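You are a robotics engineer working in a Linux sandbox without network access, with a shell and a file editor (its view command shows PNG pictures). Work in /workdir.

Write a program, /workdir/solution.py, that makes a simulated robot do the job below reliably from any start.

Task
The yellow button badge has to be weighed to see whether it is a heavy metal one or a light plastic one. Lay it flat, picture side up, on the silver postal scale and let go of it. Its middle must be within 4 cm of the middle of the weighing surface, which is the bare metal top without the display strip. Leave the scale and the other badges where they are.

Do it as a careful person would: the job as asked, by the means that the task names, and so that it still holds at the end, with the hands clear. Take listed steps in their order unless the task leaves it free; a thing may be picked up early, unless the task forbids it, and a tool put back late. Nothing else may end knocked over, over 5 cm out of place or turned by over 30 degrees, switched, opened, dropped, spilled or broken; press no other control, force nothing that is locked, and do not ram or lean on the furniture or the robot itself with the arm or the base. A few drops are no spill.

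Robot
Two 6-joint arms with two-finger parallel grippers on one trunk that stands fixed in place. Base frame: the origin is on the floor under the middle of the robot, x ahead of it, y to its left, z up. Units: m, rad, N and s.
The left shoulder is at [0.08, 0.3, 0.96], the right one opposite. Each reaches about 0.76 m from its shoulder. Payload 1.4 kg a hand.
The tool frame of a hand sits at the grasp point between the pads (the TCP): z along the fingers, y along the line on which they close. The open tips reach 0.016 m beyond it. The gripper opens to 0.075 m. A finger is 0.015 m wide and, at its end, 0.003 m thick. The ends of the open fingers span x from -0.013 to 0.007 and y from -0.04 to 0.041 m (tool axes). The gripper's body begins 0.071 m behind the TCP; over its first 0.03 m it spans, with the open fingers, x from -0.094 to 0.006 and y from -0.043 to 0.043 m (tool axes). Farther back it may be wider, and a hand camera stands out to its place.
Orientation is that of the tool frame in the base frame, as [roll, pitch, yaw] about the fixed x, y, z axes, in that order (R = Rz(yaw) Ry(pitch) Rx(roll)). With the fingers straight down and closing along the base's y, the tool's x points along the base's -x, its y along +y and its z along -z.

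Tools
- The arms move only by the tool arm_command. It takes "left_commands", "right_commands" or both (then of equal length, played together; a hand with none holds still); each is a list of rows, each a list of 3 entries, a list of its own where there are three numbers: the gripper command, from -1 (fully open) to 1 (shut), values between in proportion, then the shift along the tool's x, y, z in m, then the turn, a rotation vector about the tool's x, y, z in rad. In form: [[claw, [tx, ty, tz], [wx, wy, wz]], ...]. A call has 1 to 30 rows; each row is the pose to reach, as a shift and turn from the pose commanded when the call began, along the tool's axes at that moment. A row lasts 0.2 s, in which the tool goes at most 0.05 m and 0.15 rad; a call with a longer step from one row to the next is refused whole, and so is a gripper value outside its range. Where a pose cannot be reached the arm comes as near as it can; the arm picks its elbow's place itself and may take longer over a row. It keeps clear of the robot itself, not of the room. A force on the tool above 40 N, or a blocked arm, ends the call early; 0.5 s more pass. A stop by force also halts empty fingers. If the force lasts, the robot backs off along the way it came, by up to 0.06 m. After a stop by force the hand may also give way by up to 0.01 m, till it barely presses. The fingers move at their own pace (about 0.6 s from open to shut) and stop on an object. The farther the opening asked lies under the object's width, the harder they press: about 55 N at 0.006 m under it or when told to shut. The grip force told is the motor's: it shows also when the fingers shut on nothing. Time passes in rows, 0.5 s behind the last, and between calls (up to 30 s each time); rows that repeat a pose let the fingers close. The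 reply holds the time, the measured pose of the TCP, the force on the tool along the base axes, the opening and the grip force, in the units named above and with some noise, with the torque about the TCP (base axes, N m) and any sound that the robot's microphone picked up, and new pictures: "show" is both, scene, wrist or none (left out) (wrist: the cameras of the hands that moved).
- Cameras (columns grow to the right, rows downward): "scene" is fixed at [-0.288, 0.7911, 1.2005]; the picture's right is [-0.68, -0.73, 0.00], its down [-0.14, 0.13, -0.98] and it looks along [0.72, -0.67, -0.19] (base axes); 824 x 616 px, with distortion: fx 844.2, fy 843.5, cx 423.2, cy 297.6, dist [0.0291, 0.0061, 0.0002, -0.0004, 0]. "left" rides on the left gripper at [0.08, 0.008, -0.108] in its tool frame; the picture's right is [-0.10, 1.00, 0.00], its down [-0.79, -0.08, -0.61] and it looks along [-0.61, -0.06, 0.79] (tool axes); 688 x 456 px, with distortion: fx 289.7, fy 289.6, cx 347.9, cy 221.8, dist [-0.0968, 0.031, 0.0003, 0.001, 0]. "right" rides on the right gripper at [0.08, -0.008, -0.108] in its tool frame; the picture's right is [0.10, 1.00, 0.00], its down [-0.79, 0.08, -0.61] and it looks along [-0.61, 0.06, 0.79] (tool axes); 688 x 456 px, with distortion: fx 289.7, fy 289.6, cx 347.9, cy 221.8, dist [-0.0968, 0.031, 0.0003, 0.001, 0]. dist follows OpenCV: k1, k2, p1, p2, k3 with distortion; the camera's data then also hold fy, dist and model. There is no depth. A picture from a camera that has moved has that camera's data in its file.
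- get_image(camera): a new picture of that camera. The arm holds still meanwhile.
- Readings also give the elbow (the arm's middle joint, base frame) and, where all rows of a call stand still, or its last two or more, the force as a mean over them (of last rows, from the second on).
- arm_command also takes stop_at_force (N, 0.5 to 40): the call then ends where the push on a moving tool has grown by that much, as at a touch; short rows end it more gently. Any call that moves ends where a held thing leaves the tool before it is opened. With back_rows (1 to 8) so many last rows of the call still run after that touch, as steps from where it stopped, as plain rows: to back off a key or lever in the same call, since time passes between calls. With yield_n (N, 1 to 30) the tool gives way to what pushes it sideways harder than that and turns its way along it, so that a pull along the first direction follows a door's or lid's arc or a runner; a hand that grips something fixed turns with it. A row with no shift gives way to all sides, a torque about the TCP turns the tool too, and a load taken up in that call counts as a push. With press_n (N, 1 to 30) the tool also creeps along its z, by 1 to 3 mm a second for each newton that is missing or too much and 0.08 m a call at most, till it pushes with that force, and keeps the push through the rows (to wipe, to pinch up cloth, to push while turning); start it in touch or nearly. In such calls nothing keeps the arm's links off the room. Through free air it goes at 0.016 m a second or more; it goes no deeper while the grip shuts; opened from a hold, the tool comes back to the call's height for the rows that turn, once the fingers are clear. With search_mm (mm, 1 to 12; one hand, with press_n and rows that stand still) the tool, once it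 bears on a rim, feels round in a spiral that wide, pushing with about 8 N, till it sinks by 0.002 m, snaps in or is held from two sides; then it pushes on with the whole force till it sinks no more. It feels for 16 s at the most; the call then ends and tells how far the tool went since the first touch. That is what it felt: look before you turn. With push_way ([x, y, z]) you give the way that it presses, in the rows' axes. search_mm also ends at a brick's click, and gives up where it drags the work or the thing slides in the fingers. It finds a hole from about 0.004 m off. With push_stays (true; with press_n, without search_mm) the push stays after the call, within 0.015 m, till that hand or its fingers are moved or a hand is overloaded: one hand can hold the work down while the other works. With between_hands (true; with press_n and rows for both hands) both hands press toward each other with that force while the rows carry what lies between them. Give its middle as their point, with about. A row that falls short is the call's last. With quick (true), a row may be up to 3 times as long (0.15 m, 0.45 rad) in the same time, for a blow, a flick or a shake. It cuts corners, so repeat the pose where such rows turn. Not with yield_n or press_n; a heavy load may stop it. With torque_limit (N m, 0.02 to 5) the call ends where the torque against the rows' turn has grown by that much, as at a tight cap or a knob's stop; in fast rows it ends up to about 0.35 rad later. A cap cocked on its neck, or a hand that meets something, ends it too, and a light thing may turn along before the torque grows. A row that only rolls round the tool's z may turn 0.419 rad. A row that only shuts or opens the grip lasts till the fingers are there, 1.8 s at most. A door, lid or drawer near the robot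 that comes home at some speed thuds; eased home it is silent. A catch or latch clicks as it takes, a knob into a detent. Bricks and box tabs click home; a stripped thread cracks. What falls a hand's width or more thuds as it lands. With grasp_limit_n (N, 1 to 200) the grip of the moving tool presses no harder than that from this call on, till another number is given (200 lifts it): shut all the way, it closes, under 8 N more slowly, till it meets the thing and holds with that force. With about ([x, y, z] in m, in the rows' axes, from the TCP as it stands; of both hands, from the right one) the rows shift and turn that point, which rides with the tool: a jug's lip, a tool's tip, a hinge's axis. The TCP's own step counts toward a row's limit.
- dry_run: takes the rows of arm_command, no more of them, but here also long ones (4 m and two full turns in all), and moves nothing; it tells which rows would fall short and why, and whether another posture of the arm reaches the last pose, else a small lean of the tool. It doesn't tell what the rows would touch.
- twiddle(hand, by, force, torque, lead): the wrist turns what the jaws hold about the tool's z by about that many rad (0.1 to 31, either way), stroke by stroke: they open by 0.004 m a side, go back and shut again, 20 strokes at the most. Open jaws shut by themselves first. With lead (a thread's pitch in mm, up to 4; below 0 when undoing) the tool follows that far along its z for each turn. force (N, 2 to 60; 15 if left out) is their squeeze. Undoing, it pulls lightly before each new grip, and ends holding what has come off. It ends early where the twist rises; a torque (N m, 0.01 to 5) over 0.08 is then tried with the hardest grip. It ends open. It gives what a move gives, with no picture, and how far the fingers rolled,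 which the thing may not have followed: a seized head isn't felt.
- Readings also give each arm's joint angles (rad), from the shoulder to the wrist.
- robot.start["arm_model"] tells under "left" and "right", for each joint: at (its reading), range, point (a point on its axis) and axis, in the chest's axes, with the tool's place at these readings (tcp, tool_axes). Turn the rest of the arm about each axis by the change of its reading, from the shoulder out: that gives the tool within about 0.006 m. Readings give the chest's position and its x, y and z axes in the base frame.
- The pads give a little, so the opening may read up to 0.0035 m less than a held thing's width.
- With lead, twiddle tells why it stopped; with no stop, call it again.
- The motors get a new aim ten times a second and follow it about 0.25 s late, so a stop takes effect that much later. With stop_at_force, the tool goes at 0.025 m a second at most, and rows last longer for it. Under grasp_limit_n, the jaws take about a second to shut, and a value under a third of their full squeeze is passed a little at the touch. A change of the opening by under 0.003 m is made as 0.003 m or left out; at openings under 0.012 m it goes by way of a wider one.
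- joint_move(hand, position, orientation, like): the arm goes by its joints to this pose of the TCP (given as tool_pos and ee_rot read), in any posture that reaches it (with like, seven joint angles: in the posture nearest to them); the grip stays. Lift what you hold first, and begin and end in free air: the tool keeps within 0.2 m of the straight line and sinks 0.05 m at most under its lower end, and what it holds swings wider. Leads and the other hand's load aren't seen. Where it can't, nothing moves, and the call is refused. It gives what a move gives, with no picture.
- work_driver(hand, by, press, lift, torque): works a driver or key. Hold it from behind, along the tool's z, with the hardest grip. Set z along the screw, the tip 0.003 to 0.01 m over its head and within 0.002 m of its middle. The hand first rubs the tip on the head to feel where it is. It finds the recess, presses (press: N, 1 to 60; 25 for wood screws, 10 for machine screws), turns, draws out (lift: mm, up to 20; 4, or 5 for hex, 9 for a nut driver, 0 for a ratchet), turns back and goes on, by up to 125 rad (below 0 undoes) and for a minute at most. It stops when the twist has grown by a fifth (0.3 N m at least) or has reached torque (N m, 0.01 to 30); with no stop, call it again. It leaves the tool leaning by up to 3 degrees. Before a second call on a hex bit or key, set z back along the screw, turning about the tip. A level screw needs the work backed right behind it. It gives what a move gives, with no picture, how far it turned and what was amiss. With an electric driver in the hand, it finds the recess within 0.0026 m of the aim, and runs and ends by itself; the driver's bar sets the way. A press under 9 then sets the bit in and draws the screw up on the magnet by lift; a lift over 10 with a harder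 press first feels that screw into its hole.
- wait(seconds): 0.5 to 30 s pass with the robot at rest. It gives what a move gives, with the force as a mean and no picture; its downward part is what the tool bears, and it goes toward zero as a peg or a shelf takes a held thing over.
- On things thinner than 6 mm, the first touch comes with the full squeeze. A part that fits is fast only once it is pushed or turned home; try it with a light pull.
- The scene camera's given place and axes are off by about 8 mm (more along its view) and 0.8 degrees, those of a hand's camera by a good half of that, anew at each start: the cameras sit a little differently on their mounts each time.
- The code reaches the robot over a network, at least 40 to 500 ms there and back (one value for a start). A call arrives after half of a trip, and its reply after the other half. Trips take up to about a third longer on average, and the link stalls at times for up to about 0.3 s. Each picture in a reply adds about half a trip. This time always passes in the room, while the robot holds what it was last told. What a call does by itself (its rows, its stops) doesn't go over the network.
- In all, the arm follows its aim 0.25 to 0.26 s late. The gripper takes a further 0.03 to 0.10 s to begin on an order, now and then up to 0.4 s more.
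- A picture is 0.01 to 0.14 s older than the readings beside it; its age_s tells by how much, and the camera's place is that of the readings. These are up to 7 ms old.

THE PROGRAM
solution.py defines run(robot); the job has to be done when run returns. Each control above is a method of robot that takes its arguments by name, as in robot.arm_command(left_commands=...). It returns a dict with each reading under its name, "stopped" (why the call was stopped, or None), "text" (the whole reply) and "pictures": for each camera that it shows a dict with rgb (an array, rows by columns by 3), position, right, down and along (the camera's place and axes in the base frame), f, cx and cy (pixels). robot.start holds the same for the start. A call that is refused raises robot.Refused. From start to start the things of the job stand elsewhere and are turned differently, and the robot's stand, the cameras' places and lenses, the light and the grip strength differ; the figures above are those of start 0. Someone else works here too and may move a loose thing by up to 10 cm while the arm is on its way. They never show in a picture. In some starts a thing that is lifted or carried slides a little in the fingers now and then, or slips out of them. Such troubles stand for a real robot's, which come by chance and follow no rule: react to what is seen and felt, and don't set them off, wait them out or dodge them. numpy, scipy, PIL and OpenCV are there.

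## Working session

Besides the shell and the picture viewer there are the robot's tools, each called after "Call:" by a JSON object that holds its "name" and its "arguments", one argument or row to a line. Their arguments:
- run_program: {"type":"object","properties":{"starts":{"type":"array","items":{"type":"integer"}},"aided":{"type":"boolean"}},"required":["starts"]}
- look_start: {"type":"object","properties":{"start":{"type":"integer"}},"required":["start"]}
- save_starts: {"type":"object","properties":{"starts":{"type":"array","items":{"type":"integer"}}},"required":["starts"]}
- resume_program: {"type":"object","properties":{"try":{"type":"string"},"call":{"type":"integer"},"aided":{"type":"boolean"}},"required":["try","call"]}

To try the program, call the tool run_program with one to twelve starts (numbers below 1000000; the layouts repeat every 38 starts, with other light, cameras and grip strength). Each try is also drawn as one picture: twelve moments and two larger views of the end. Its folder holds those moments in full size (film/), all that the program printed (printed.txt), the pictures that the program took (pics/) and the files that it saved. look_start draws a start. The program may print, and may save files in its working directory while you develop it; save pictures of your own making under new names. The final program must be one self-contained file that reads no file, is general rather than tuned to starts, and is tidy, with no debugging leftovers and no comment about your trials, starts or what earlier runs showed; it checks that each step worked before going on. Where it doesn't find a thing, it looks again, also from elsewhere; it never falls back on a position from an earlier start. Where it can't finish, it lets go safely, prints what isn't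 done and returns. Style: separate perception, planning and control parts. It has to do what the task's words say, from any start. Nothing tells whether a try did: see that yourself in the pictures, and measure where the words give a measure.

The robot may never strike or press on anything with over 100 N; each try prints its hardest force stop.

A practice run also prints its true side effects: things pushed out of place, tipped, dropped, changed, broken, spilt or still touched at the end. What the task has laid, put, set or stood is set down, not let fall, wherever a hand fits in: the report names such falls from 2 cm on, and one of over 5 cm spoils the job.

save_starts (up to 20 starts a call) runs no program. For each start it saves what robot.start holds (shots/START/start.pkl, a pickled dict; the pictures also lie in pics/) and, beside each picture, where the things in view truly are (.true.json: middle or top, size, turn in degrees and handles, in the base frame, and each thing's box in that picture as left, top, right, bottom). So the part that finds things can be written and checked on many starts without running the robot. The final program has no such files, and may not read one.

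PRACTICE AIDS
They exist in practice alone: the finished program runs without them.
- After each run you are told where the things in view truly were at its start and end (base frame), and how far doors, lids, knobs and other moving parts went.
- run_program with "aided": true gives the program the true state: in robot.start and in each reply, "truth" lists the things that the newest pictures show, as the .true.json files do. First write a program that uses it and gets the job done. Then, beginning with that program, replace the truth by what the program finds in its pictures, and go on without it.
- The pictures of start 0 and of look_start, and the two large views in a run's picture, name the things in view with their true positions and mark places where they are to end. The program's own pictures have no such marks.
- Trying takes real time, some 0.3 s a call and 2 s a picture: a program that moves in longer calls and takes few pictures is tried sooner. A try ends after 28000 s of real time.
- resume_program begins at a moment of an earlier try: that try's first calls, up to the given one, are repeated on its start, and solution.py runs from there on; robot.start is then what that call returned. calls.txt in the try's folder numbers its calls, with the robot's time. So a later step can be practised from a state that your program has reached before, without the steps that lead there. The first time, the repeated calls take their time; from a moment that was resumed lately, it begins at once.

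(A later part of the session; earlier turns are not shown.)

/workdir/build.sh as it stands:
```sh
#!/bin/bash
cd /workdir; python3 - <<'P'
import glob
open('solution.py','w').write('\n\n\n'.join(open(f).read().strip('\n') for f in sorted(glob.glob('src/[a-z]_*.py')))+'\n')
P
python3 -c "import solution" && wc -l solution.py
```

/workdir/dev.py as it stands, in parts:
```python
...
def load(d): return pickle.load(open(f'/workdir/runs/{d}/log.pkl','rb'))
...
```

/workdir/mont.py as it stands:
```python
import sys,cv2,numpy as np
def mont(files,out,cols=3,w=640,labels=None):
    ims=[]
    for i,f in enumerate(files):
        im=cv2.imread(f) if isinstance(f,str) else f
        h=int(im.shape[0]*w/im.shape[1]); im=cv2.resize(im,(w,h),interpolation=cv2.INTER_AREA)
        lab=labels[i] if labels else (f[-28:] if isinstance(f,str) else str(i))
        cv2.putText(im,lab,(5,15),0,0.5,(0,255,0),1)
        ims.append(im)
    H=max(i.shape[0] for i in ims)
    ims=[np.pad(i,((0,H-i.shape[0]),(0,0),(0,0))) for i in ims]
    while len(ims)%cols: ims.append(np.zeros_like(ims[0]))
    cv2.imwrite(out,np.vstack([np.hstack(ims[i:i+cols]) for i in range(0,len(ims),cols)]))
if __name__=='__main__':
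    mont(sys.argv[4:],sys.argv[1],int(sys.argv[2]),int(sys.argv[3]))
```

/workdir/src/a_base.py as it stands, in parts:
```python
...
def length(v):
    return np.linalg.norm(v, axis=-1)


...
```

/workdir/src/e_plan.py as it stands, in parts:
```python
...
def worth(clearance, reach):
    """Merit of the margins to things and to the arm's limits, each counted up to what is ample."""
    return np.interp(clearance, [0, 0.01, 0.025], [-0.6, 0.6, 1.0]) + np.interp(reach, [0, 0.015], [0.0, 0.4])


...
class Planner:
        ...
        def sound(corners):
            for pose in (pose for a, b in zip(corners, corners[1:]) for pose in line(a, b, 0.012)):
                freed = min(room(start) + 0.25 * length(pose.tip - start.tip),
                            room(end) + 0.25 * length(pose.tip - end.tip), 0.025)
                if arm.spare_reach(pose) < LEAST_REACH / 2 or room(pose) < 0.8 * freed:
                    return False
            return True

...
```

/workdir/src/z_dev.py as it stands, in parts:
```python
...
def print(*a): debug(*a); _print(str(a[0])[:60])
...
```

View /workdir/runs/009_start27/film.png

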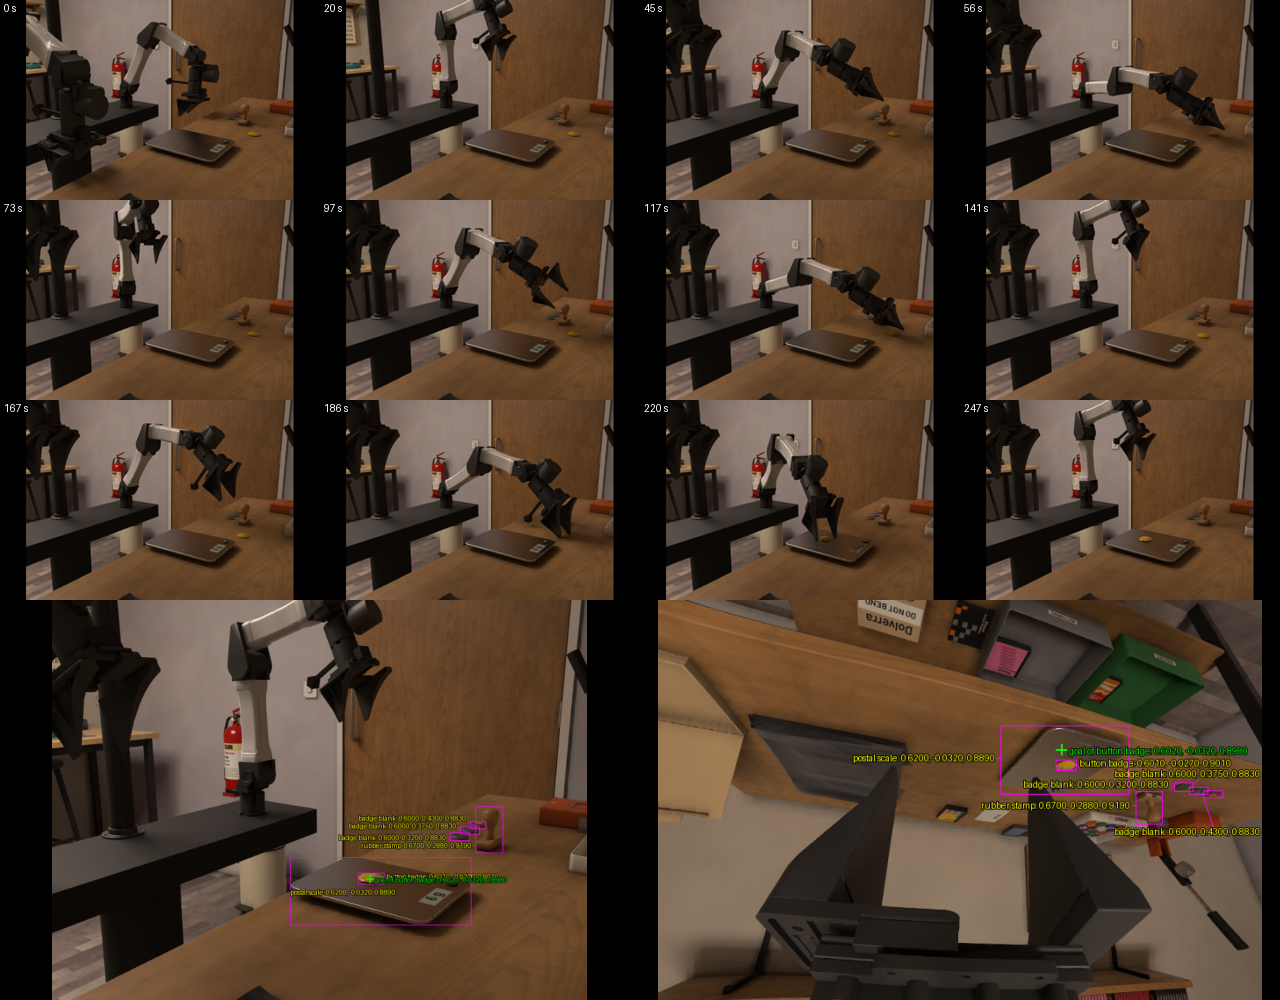

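```bash
cd /workdir && python - <<'EOF'
def sub(path, old, new):
    s=open(path).read(); assert s.count(old)==1,(path,old[:50],s.count(old)); open(path,'w').write(s.replace(old,new))
sub('src/e_plan.py','''    return np.interp(clearance, [0, 0.01, 0.025], [-0.6, 0.6, 1.0]) + np.interp(reach, [0, 0.015], [0.0, 0.4])''','''    return (np.interp(clearance, [0, 0.01, 0.025], [-0.6, 0.6, 1.0])
            + np.interp(reach, [0, 0.01, 0.018], [-0.6, 0.2, 0.4]))''')
EOF
./build.sh
```

```text
1238 solution.py
```

Call:
{"name": "run_program", "arguments": {
  "starts": [1,2,3,4,5,7,8,9,10,11,12,14],
  "aided": true
}}

```text
start 1: the program ran to its end; ended at 130 s after 74 calls; force stops 0; side effects: none; picture: runs/010_start1/film.png
truly, at the start (base frame, m): button badge middle [0.497, 0.185, 0.883], turned -44.0 degrees; postal scale pan top [0.552, -0.119, 0.898], turned 90.0 degrees; rubber stamp middle [0.62, 0.201, 0.919], turned -90.0 degrees; postal scale middle [0.57, -0.119, 0.889], turned 90.0 degrees; postal scale tare button middle [0.656, -0.064, 0.899], slid to -0.0 (shut 0.0, open 0.002); band shirt middle [0.771, -0.475, 0.885], its own corners [[0.653, -0.335, 0.882], [0.882, -0.334, 0.882], [0.723, -0.421, 0.883], [0.818, -0.421, 0.885]], 33% lying open
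truly, at the end (base frame, m): button badge middle [0.549, -0.115, 0.901], turned -70.0 degrees; postal scale pan top [0.552, -0.119, 0.898], turned 90.0 degrees; badge blank middle [0.55, 0.32, 0.883], turned 100.0 degrees; badge blank middle [0.55, 0.375, 0.883], turned 50.0 degrees; badge blank middle [0.55, 0.43, 0.883], turned 0.0 degrees; rubber stamp middle [0.62, 0.201, 0.919], turned -90.0 degrees; postal scale middle [0.57, -0.119, 0.889], turned 90.0 degrees; postal scale tare button middle [0.656, -0.064, 0.899], slid to -0.0 (shut 0.0, open 0.002)
truly, parts that move: postal scale tare button slides from 0 (shut) to 2 (open) mm: -0 at the start, -0 to -0 on the way, -0 at the end
Done: the yellow badge lies on the scale.

start 2: the program ran to its end; ended at 100 s after 65 calls; force stops 0; side effects: none; picture: runs/010_start2/film.png
truly, at the start (base frame, m): button badge middle [0.552, 0.22, 0.883], turned -55.0 degrees; postal scale pan top [0.552, 0.067, 0.898], turned 90.0 degrees; badge blank middle [0.55, 0.37, 0.883], turned 100.0 degrees; badge blank middle [0.55, 0.425, 0.883], turned 50.0 degrees; badge blank middle [0.55, 0.48, 0.883], turned 0.0 degrees; rubber stamp middle [0.62, 0.387, 0.919], turned -90.0 degrees; postal scale middle [0.57, 0.067, 0.889], turned 90.0 degrees; postal scale tare button middle [0.656, 0.122, 0.899], slid to -0.0 (shut 0.0, open 0.002); band shirt middle [0.771, -0.425, 0.885], its own corners [[0.653, -0.285, 0.882], [0.882, -0.284, 0.882], [0.723, -0.371, 0.883], [0.818, -0.371, 0.885]], 33% lying open; open disc mailer middle [0.59, -0.67, 0.888], turned -90.0 degrees
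truly, at the end (base frame, m): button badge middle [0.553, 0.068, 0.901], turned -72.0 degrees; postal scale pan top [0.552, 0.067, 0.898], turned 90.0 degrees; badge blank middle [0.55, 0.37, 0.883], turned 100.0 degrees; badge blank middle [0.55, 0.425, 0.883], turned 50.0 degrees; rubber stamp middle [0.62, 0.387, 0.919], turned -90.0 degrees; badge blank middle [0.55, 0.48, 0.883], turned 0.0 degrees; postal scale middle [0.57, 0.067, 0.889], turned 90.0 degrees; postal scale tare button middle [0.656, 0.122, 0.899], slid to -0.0 (shut 0.0, open 0.002)
truly, parts that move: postal scale tare button slides from 0 (shut) to 2 (open) mm: -0 at the start, -0 to -0 on the way, -0 at the end
Done: the yellow badge lies on the scale.

start 3: the program ran to its end; ended at 111 s after 70 calls; force stops 0; side effects: none; picture: runs/010_start3/film.png
truly, at the start (base frame, m): button badge middle [0.642, 0.068, 0.883], turned 127.0 degrees; postal scale pan top [0.552, -0.167, 0.898], turned 90.0 degrees; postal scale middle [0.57, -0.167, 0.889], turned 90.0 degrees; badge blank middle [0.55, 0.48, 0.883], turned 0.0 degrees; rubber stamp middle [0.62, 0.153, 0.919], turned -90.0 degrees; postal scale tare button middle [0.656, -0.112, 0.899], slid to -0.0 (shut 0.0, open 0.002); band shirt middle [0.771, -0.425, 0.885], its own corners [[0.653, -0.285, 0.882], [0.882, -0.284, 0.882], [0.723, -0.371, 0.883], [0.818, -0.371, 0.885]], 33% lying open; open disc mailer middle [0.59, -0.67, 0.888], turned -90.0 degrees
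truly, at the end (base frame, m): button badge middle [0.553, -0.168, 0.901], turned 76.0 degrees; postal scale pan top [0.552, -0.167, 0.898], turned 90.0 degrees; badge blank middle [0.55, 0.37, 0.883], turned 100.0 degrees; badge blank middle [0.55, 0.425, 0.883], turned 50.0 degrees; postal scale middle [0.57, -0.167, 0.889], turned 90.0 degrees; badge blank middle [0.55, 0.48, 0.883], turned 0.0 degrees; rubber stamp middle [0.62, 0.153, 0.919], turned -90.0 degrees; postal scale tare button middle [0.656, -0.112, 0.899], slid to -0.0 (shut 0.0, open 0.002)
truly, parts that move: postal scale tare button slides from 0 (shut) to 2 (open) mm: -0 at the start, -0 to -0 on the way, -0 at the end
Done: the yellow badge lies on the scale.

start 4: the program ran to its end; ended at 301 s after 168 calls; force stops 0; side effects: none; picture: runs/010_start4/film.png
truly, at the start (base frame, m): button badge middle [0.678, -0.012, 0.883], turned 104.0 degrees; postal scale pan top [0.646, -0.15, 0.898], turned 90.0 degrees; badge blank middle [0.55, 0.32, 0.883], turned 100.0 degrees; badge blank middle [0.55, 0.375, 0.883], turned 50.0 degrees; badge blank middle [0.55, 0.43, 0.883], turned 0.0 degrees; postal scale middle [0.664, -0.15, 0.889], turned 90.0 degrees; rubber stamp middle [0.714, 0.17, 0.919], turned -90.0 degrees; band shirt middle [0.771, -0.475, 0.885], its own corners [[0.653, -0.335, 0.882], [0.882, -0.334, 0.882], [0.723, -0.421, 0.883], [0.818, -0.421, 0.885]], 33% lying open; postal scale tare button middle [0.75, -0.095, 0.899], slid to -0.0 (shut 0.0, open 0.002)
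truly, at the end (base frame, m): button badge middle [0.645, -0.151, 0.901], turned 65.0 degrees; postal scale pan top [0.646, -0.15, 0.898], turned 90.0 degrees; badge blank middle [0.55, 0.32, 0.883], turned 100.0 degrees; badge blank middle [0.55, 0.375, 0.883], turned 50.0 degrees; badge blank middle [0.55, 0.43, 0.883], turned 0.0 degrees; postal scale middle [0.664, -0.15, 0.889], turned 90.0 degrees; rubber stamp middle [0.714, 0.17, 0.919], turned -90.0 degrees
truly, parts that move: postal scale tare button slides from 0 (shut) to 2 (open) mm: -0 at the start, -0 to -0 on the way, -0 at the end
Done: the yellow badge lies on the scale.

start 5: the program ran to its end; ended at 146 s after 84 calls; force stops 0; side effects: none; picture: runs/010_start5/film.png
truly, at the start (base frame, m): button badge middle [0.511, 0.281, 0.883], turned -117.0 degrees; postal scale pan top [0.552, 0.034, 0.898], turned 90.0 degrees; badge blank middle [0.55, 0.48, 0.883], turned 0.0 degrees; badge blank middle [0.55, 0.425, 0.883], turned 50.0 degrees; badge blank middle [0.55, 0.37, 0.883], turned 100.0 degrees; postal scale middle [0.57, 0.034, 0.889], turned 90.0 degrees; band shirt middle [0.771, -0.425, 0.885], its own corners [[0.653, -0.285, 0.882], [0.882, -0.284, 0.882], [0.723, -0.371, 0.883], [0.818, -0.371, 0.885]], 33% lying open; open disc mailer middle [0.59, -0.67, 0.888], turned -90.0 degrees; rubber stamp middle [0.62, 0.354, 0.919], turned -90.0 degrees
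truly, at the end (base frame, m): button badge middle [0.552, 0.04, 0.901], turned -129.0 degrees; postal scale pan top [0.552, 0.034, 0.898], turned 90.0 degrees; badge blank middle [0.55, 0.37, 0.883], turned 100.0 degrees; badge blank middle [0.55, 0.425, 0.883], turned 50.0 degrees; rubber stamp middle [0.62, 0.354, 0.919], turned -90.0 degrees; badge blank middle [0.55, 0.48, 0.883], turned 0.0 degrees; postal scale middle [0.57, 0.034, 0.889], turned 90.0 degrees; postal scale tare button middle [0.656, 0.089, 0.899], slid to -0.0 (shut 0.0, open 0.002)
truly, parts that move: postal scale tare button slides from 0 (shut) to 2 (open) mm: -0 at the start, -0 to -0 on the way, -0 at the end; badge press lever turns from -62 (shut) to 0 (open) degrees: -62 at the start, -62 to -62 on the way, -62 at the end
Looking again: the badge is not where it was
Done: the yellow badge lies on the scale.

start 7: the program ran to its end; ended at 140 s after 87 calls; force stops 0; side effects: none; picture: runs/010_start7/film.png
truly, at the start (base frame, m): button badge middle [0.558, 0.37, 0.883], turned -172.0 degrees; postal scale pan top [0.552, 0.126, 0.898], turned 90.0 degrees; badge blank middle [0.55, 0.53, 0.883], turned 0.0 degrees; badge blank middle [0.55, 0.475, 0.883], turned 50.0 degrees; open disc mailer middle [0.59, -0.62, 0.888], turned -90.0 degrees; band shirt middle [0.771, -0.375, 0.885], its own corners [[0.653, -0.235, 0.882], [0.882, -0.234, 0.882], [0.723, -0.321, 0.883], [0.818, -0.321, 0.885]], 33% lying open; badge blank middle [0.55, 0.42, 0.883], turned 100.0 degrees; rubber stamp middle [0.62, 0.446, 0.919], turned -90.0 degrees; open disc mailer flap middle [0.692, -0.62, 0.978], turned to 105.0 degrees (shut 0.0, open 115.0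)
truly, at the end (base frame, m): button badge middle [0.551, 0.131, 0.901], turned 169.0 degrees; postal scale pan top [0.552, 0.126, 0.898], turned 90.0 degrees; badge blank middle [0.55, 0.42, 0.883], turned 100.0 degrees; badge blank middle [0.55, 0.475, 0.883], turned 50.0 degrees; postal scale middle [0.57, 0.126, 0.889], turned 90.0 degrees; rubber stamp middle [0.62, 0.446, 0.919], turned -90.0 degrees; badge blank middle [0.55, 0.53, 0.883], turned 0.0 degrees; postal scale tare button middle [0.656, 0.181, 0.899], slid to -0.0 (shut 0.0, open 0.002)
truly, parts that move: open disc mailer flap turns from 0 (shut) to 115 (open) degrees: 105 at the start, 105 to 105 on the way, 105 at the end; postal scale tare button slides from 0 (shut) to 2 (open) mm: -0 at the start, -0 to -0 on the way, -0 at the end; badge press lever turns from -62 (shut) to 0 (open) degrees: -62 at the start, -62 to -62 on the way, -62 at the end
Looking again: the badge is not where it was
Done: the yellow badge lies on the scale.

start 8: the program ran to its end; ended at 116 s after 69 calls; force stops 0; side effects: none; picture: runs/010_start8/film.png
truly, at the start (base frame, m): button badge middle [0.582, 0.076, 0.883], turned -39.0 degrees; postal scale pan top [0.626, -0.05, 0.898], turned 90.0 degrees; badge blank middle [0.55, 0.42, 0.883], turned 100.0 degrees; badge blank middle [0.55, 0.475, 0.883], turned 50.0 degrees; badge blank middle [0.55, 0.53, 0.883], turned 0.0 degrees; rubber stamp middle [0.694, 0.27, 0.919], turned -90.0 degrees; postal scale middle [0.644, -0.05, 0.889], turned 90.0 degrees; open disc mailer middle [0.59, -0.62, 0.888], turned -90.0 degrees; band shirt middle [0.771, -0.375, 0.885], its own corners [[0.653, -0.235, 0.882],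 [0.882, -0.234, 0.882], [0.723, -0.321, 0.883], [0.818, -0.321, 0.885]], 33% lying open; postal scale tare button middle [0.73, 0.005, 0.899], slid to -0.0 (shut 0.0, open 0.002); open disc mailer flap middle [0.692, -0.62, 0.978], turned to 105.0 degrees (shut 0.0, open 115.0)
truly, at the end (base frame, m): button badge middle [0.629, -0.045, 0.901], turned 5.0 degrees; postal scale pan top [0.626, -0.05, 0.898], turned 90.0 degrees; badge blank middle [0.55, 0.42, 0.883], turned 100.0 degrees; badge blank middle [0.55, 0.475, 0.883], turned 50.0 degrees; badge blank middle [0.55, 0.53, 0.883], turned 0.0 degrees; rubber stamp middle [0.694, 0.27, 0.919], turned -90.0 degrees; postal scale middle [0.644, -0.05, 0.889], turned 90.0 degrees
truly, parts that move: postal scale tare button slides from 0 (shut) to 2 (open) mm: -0 at the start, -0 to -0 on the way, -0 at the end; open disc mailer flap turns from 0 (shut) to 115 (open) degrees: 105 at the start, 105 to 105 on the way, 105 at the end
Done: the yellow badge lies on the scale.

start 9: the program ran to its end; ended at 128 s after 76 calls; force stops 0; side effects: none; picture: runs/010_start9/film.png
truly, at the start (base frame, m): button badge middle [0.597, 0.058, 0.883], turned 25.0 degrees; postal scale pan top [0.509, -0.15, 0.898], turned 90.0 degrees; badge blank middle [0.55, 0.32, 0.883], turned 100.0 degrees; postal scale middle [0.527, -0.15, 0.889], turned 90.0 degrees; rubber stamp middle [0.577, 0.17, 0.919], turned -90.0 degrees; postal scale tare button middle [0.613, -0.095, 0.899], slid to -0.0 (shut 0.0, open 0.002); band shirt middle [0.771, -0.475, 0.885], its own corners [[0.653, -0.335, 0.882], [0.882, -0.334, 0.882], [0.723, -0.421, 0.883], [0.818, -0.421, 0.885]], 33%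 lying open
truly, at the end (base frame, m): button badge middle [0.509, -0.148, 0.901], turned 8.0 degrees; postal scale pan top [0.509, -0.15, 0.898], turned 90.0 degrees; badge blank middle [0.55, 0.32, 0.883], turned 100.0 degrees; badge blank middle [0.55, 0.375, 0.883], turned 50.0 degrees; postal scale middle [0.527, -0.15, 0.889], turned 90.0 degrees; badge blank middle [0.55, 0.43, 0.883], turned 0.0 degrees; rubber stamp middle [0.577, 0.17, 0.919], turned -90.0 degrees; postal scale tare button middle [0.613, -0.095, 0.899], slid to -0.0 (shut 0.0, open 0.002)
truly, parts that move: postal scale tare button slides from 0 (shut) to 2 (open) mm: -0 at the start, -0 to -0 on the way, -0 at the end
Done: the yellow badge lies on the scale.

start 10: the program ran to its end; ended at 118 s after 67 calls; force stops 0; side effects: none; picture: runs/010_start10/film.png
truly, at the start (base frame, m): button badge middle [0.535, 0.22, 0.883], turned -178.0 degrees; postal scale pan top [0.552, -0.005, 0.898], turned 90.0 degrees; badge blank middle [0.55, 0.37, 0.883], turned 100.0 degrees; badge blank middle [0.55, 0.425, 0.883], turned 50.0 degrees; rubber stamp middle [0.62, 0.315, 0.919], turned -90.0 degrees; badge blank middle [0.55, 0.48, 0.883], turned 0.0 degrees; postal scale middle [0.57, -0.005, 0.889], turned 90.0 degrees; postal scale tare button middle [0.656, 0.05, 0.899], slid to -0.0 (shut 0.0, open 0.002); band shirt middle [0.771, -0.425, 0.885], its own corners [[0.653, -0.285, 0.882], [0.882, -0.284, 0.882], [0.723, -0.371, 0.883], [0.818, -0.371, 0.885]], 33% lying open; open disc mailer middle [0.59, -0.67, 0.888], turned -90.0 degrees
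truly, at the end (base frame, m): button badge middle [0.549, 0.0, 0.901], turned 159.0 degrees; postal scale pan top [0.552, -0.005, 0.898], turned 90.0 degrees; badge blank middle [0.55, 0.37, 0.883], turned 100.0 degrees; badge blank middle [0.55, 0.425, 0.883], turned 50.0 degrees; rubber stamp middle [0.62, 0.315, 0.919], turned -90.0 degrees; badge blank middle [0.55, 0.48, 0.883], turned 0.0 degrees; postal scale middle [0.57, -0.005, 0.889], turned 90.0 degrees; postal scale tare button middle [0.656, 0.05, 0.899], slid to -0.0 (shut 0.0, open 0.002)
truly, parts that move: postal scale tare button slides from 0 (shut) to 2 (open) mm: -0 at the start, -0 to -0 on the way, -0 at the end
Done: the yellow badge lies on the scale.

start 11: the program ran to its end; ended at 164 s after 96 calls; force stops 0; side effects: none; picture: runs/010_start11/film.png
truly, at the start (base frame, m): button badge middle [0.524, 0.077, 0.883], turned 171.0 degrees; postal scale pan top [0.51, -0.15, 0.898], turned 90.0 degrees; badge blank middle [0.55, 0.32, 0.883], turned 100.0 degrees; badge blank middle [0.55, 0.375, 0.883], turned 50.0 degrees; badge blank middle [0.55, 0.43, 0.883], turned 0.0 degrees; postal scale middle [0.528, -0.15, 0.889], turned 90.0 degrees; rubber stamp middle [0.578, 0.17, 0.919], turned -90.0 degrees; postal scale tare button middle [0.614, -0.095, 0.899], slid to -0.0 (shut 0.0, open 0.002); band shirt middle [0.771, -0.475, 0.885], its own corners [[0.653, -0.335, 0.882], [0.882, -0.334, 0.882], [0.723, -0.421, 0.883], [0.818, -0.421, 0.885]], 33% lying open
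truly, at the end (base frame, m): button badge middle [0.511, -0.15, 0.901], turned 116.0 degrees; postal scale pan top [0.51, -0.15, 0.898], turned 90.0 degrees; badge blank middle [0.55, 0.32, 0.883], turned 100.0 degrees; badge blank middle [0.55, 0.375, 0.883], turned 50.0 degrees; postal scale middle [0.528, -0.15, 0.889], turned 90.0 degrees; badge blank middle [0.55, 0.43, 0.883], turned 0.0 degrees; rubber stamp middle [0.578, 0.17, 0.919], turned -90.0 degrees; postal scale tare button middle [0.614, -0.095, 0.899], slid to -0.0 (shut 0.0, open 0.002)
truly, parts that move: postal scale tare button slides from 0 (shut) to 2 (open) mm: -0 at the start, -0 to -0 on the way, -0 at the end
Looking again: the badge is not where it was
Done: the yellow badge lies on the scale.

start 12: the program ran to its end; ended at 110 s after 72 calls; force stops 0; side effects: none; picture: runs/010_start12/film.png
truly, at the start (base frame, m): button badge middle [0.609, 0.23, 0.883], turned 136.0 degrees; postal scale pan top [0.552, 0.003, 0.898], turned 90.0 degrees; badge blank middle [0.55, 0.37, 0.883], turned 100.0 degrees; badge blank middle [0.55, 0.425, 0.883], turned 50.0 degrees; rubber stamp middle [0.62, 0.323, 0.919], turned -90.0 degrees; badge blank middle [0.55, 0.48, 0.883], turned 0.0 degrees; postal scale middle [0.57, 0.003, 0.889], turned 90.0 degrees; postal scale tare button middle [0.656, 0.058, 0.899], slid to -0.0 (shut 0.0, open 0.002); band shirt middle [0.771, -0.425, 0.885], its own corners [[0.653, -0.285, 0.882], [0.882, -0.284, 0.882], [0.723, -0.371, 0.883], [0.818, -0.371, 0.885]], 33% lying open; open disc mailer middle [0.59, -0.67, 0.888], turned -90.0 degrees
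truly, at the end (base frame, m): button badge middle [0.549, 0.005, 0.901], turned 112.0 degrees; postal scale pan top [0.552, 0.003, 0.898], turned 90.0 degrees; badge blank middle [0.55, 0.37, 0.883], turned 100.0 degrees; badge blank middle [0.55, 0.425, 0.883], turned 50.0 degrees; rubber stamp middle [0.62, 0.323, 0.919], turned -90.0 degrees; badge blank middle [0.55, 0.48, 0.883], turned 0.0 degrees; postal scale middle [0.57, 0.003, 0.889], turned 90.0 degrees; postal scale tare button middle [0.656, 0.058, 0.899], slid to -0.0 (shut 0.0, open 0.002)
truly, parts that move: postal scale tare button slides from 0 (shut) to 2 (open) mm: -0 at the start, -0 to -0 on the way, -0 at the end
Done: the yellow badge lies on the scale.

start 14: the program ran to its end; ended at 106 s after 68 calls; force stops 0; side effects: none; picture: runs/010_start14/film.png
truly, at the start (base frame, m): button badge middle [0.522, 0.206, 0.883], turned -30.0 degrees; postal scale pan top [0.511, -0.1, 0.898], turned 90.0 degrees; badge blank middle [0.55, 0.37, 0.883], turned 100.0 degrees; badge blank middle [0.55, 0.425, 0.883], turned 50.0 degrees; rubber stamp middle [0.579, 0.22, 0.919], turned -90.0 degrees; postal scale middle [0.529, -0.1, 0.889], turned 90.0 degrees; badge blank middle [0.55, 0.48, 0.883], turned 0.0 degrees; postal scale tare button middle [0.615, -0.045, 0.899], slid to -0.0 (shut 0.0, open 0.002); band shirt middle [0.771, -0.425, 0.885], its own corners [[0.653, -0.285, 0.882], [0.882, -0.284, 0.882], [0.723, -0.371, 0.883], [0.818, -0.371, 0.885]], 33% lying open
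truly, at the end (base frame, m): button badge middle [0.51, -0.1, 0.901], turned -56.0 degrees; postal scale pan top [0.511, -0.1, 0.898], turned 90.0 degrees; badge blank middle [0.55, 0.37, 0.883], turned 100.0 degrees; rubber stamp middle [0.579, 0.22, 0.919], turned -90.0 degrees; badge blank middle [0.55, 0.425, 0.883], turned 50.0 degrees; postal scale middle [0.529, -0.1, 0.889], turned 90.0 degrees; badge blank middle [0.55, 0.48, 0.883], turned 0.0 degrees; postal scale tare button middle [0.615, -0.045, 0.899], slid to -0.0 (shut 0.0, open 0.002)
truly, parts that move: postal scale tare button slides from 0 (shut) to 2 (open) mm: -0 at the start, -0 to -0 on the way, -0 at the end
Done: the yellow badge lies on the scale.
```

```bash
cd /workdir; cat > t21.py <<'EOF'
# per-run analysis with truth: true grasp offset, badge track, other things' moves
from dev import *
import sys,os
def badge_of(o):
    c=[t for t in o.get('truth',[]) if t['name']=='button badge' and not(t['centre'][0]>0.84)]
    return c[0] if c else None
for d in sorted(glob.glob(f'runs/{sys.argv[1]}_start*'),key=lambda d:int(d.split('start')[1])):
    L=load(os.path.basename(d)); last=None; out=[]; seen={}
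    for i,o in enumerate(L):
        if not o.get('pictures'): continue
        b=badge_of(o)
        if b and (last is None or length(np.array(b['centre'])-last)>0.003):
            last=np.array(b['centre']); out.append(f"#{i}:({last[0]:.3f},{last[1]:.3f},{last[2]:.3f}{' t'+str(b['tilt']) if b['tilt'] else ''})")
    print(d.split('/')[1],*out)
    t=open(d+'/dbg.txt').read()
    import re
    print('    ',' '.join(re.findall(r'scale 0\.\d+|off \[.*?\]|width \S+|glimpsed|\[short#\d+\]|\[stop#\d+\]|Looking again.*|NUDGE \w+ \S+|CARRY \w+ \S+|\[ .*?sound.*?\]',t)))
EOF
python t21.py 010; cat runs/010_start4/dbg.txt | cut -c1-220
```

```text
010_start1 #0:(0.497,0.185,0.883) #64:(0.549,-0.115,0.901)
     scale 0.87 CARRY left 1.42 off [ 1.2 -0.2  0. ] width 36.90 scale 0.89
010_start2 #0:(0.552,0.220,0.883) #55:(0.553,0.068,0.901)
     scale 0.89 CARRY left 1.79 off [0.7 0.3 0. ] width 35.60 scale 0.88
010_start3 #0:(0.642,0.068,0.883) #60:(0.553,-0.168,0.901)
     scale 0.83 CARRY left 1.08 off [0.1 0.1 0. ] width 36.70 scale 0.84
010_start4 #0:(0.678,-0.012,0.883) #50:(0.641,0.028,0.883) #107:(0.520,-0.001,0.883) #158:(0.645,-0.151,0.901)
     scale 0.84 NUDGE left 3.02 scale 0.83 CARRY left 1.49 off [ 0.1 -0.3  0. ] width 37.00 scale 0.81 CARRY right 1.60 off [2.2 0.  0. ] width 36.50 scale 0.82
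010_start5 #0:(0.511,0.281,0.883) #22:(0.510,0.188,0.883) #74:(0.552,0.040,0.901)
     scale 0.85 CARRY left 1.79 Looking again: the badge is not where it was scale 0.83 CARRY left 1.79 off [-0.3  0.7  0. ] width 35.90 scale 0.84
010_start7 #0:(0.558,0.370,0.883) #22:(0.604,0.344,0.883) #77:(0.551,0.131,0.901)
     scale 0.90 CARRY left 1.33 Looking again: the badge is not where it was scale 0.89 CARRY left 1.79 off [-0.2  0.2  0. ] width 36.90 scale 0.90
010_start8 #0:(0.582,0.076,0.883) #59:(0.629,-0.045,0.901)
     scale 0.87 CARRY left 1.18 off [ 2.2 -1.   0. ] width 36.70 [short#52] scale 0.88
010_start9 #0:(0.597,0.058,0.883) #66:(0.509,-0.148,0.901)
     scale 0.69 CARRY right 1.48 off [0.5 0.6 0. ] width 36.20 scale 0.70
010_start10 #0:(0.535,0.220,0.883) #57:(0.549,0.000,0.901)
     scale 0.89 CARRY left 1.73 off [ 0.7 -0.1  0. ] width 36.10 scale 0.90
010_start11 #0:(0.524,0.077,0.883) #23:(0.490,-0.016,0.883) #86:(0.511,-0.150,0.901)
     scale 0.69 CARRY right 1.70 Looking again: the badge is not where it was scale 0.69 CARRY right 1.58 off [2.7 0.1 0. ] width 36.60 scale 0.69
010_start12 #0:(0.609,0.230,0.883) #62:(0.549,0.005,0.901)
     scale 0.84 CARRY left 1.73 off [2.9 0.4 0. ] width 36.80 scale 0.91
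010_start14 #0:(0.522,0.206,0.883) #58:(0.510,-0.100,0.901)
     scale 0.60 CARRY left 1.64 off [ 2.3 -0.4  0. ] width 35.70 scale 0.73
#6 #8 #10 #12 #14 #16 scale 0.84
stamp [0.6] 0.99

badge [678.3 -13.6 874.4] pan [ 646.  -152.   892.4]
NUDGE left 3.02 (0.700,-0.036) r0.723 aside -19 lean 60 roll 55 spare 17 way [-31.8  31.8   0. ]
#18 sight [1.2 2.2 1.9] miss 0.16
#22 sight [1.7 2.3 3.4] miss 0.73
#24 sight [2.1 2.  2.9] miss 0.48
touch [ 3.5  2.5  0.1 -1.9 -2.  -2.  -2. ] [ 1.5 -1.2] [-1.0, 0.3, 2.8]
p [ 5.4 -2.8 -0.1] p [ 2.7 -3.1 -0.1] p [-1.3 -0.7 -0.1] p [-0.9 -1.2  0. ] p [-0.7  0.1 -0.3] p [ 0.2 -0.4 -0.2] p [ 0.4  0.5 -0.4] p [-0.4  1.7  0.1] #50 #52 #54 #56 #58 #60 scale 0.83
stamp [0.5 0.3] 1.00

badge [641.5  26.9 874.4] pan [ 646.  -152.   892.4]
CARRY left 1.49 (0.641,0.027) r0.642 aside 0 lean 45 roll 0 spare 20 -> (0.520,0.000) r0.549 aside 0 lean 45 roll 0 spare 109 corners 2
#62 sight [1.5 0.4 1.8] miss 0.18
#66 sight [2.2 1.4 2.7] miss 0.82
#70 sight [1.6 2.2 3.7] miss 0.85
touch [11.9 10.5  9.4  9.9  2.9  1.6 -0.7 -1.  -0.9 -1.2] [ 1.4 -0.4] [-6.8, 1.9, 1.8]
#84 sight [3.  1.5 2.6] miss 0.54
off [ 0.1 -0.3  0. ]
width 37.00
leg 0 leg 1 leg 0 touch [4.4 1.  0.4 0.3 0.1] [ 2.2 -2.1] [-2.2, 0.8, 2.6]
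#107 #109 #111 #113 #115 #117 scale 0.81
stamp [0.5 0.3] 0.98

badge [522.6  -3.7 874.4] pan [ 646.  -152.   892.4]
CARRY right 1.60 (0.523,-0.004) r0.549 aside -0 lean 45 roll 0 spare 93 -> (0.646,-0.152) r0.604 aside 0 lean 45 roll 0 spare 35 corners 2
#119 sight [-3.3 -3.5 -0.1] miss 0.01
#124 sight [-1.  -1.7 -2.6] miss 0.31
#126 sight [-0.5 -0.8 -3.2] miss 0.59
touch [ 4.2  0.8 -1.6 -1.9 -1.8 -2. ] [0.4 0.7] [-4.7, -2.4, 6.2]
#134 sight [ 1.7  1.1 -5.1] miss 0.53
off [2.2 0.  0. ]
width 36.50
leg 0 leg 0 leg -1 leg 2 leg 0 touch [3.5 0.6 0.5 0.3 0.2] [3.6 0.7] [5.1, 2.3, 2.8]
#158 #160 #162 #164 #166 #168 scale 0.82
stamp [0.5 0.3] 0.98

badge [ 644.  -151.6  892.4] pan [ 646.  -152.   892.4]
Done: the yellow badge lies on the scale.
```

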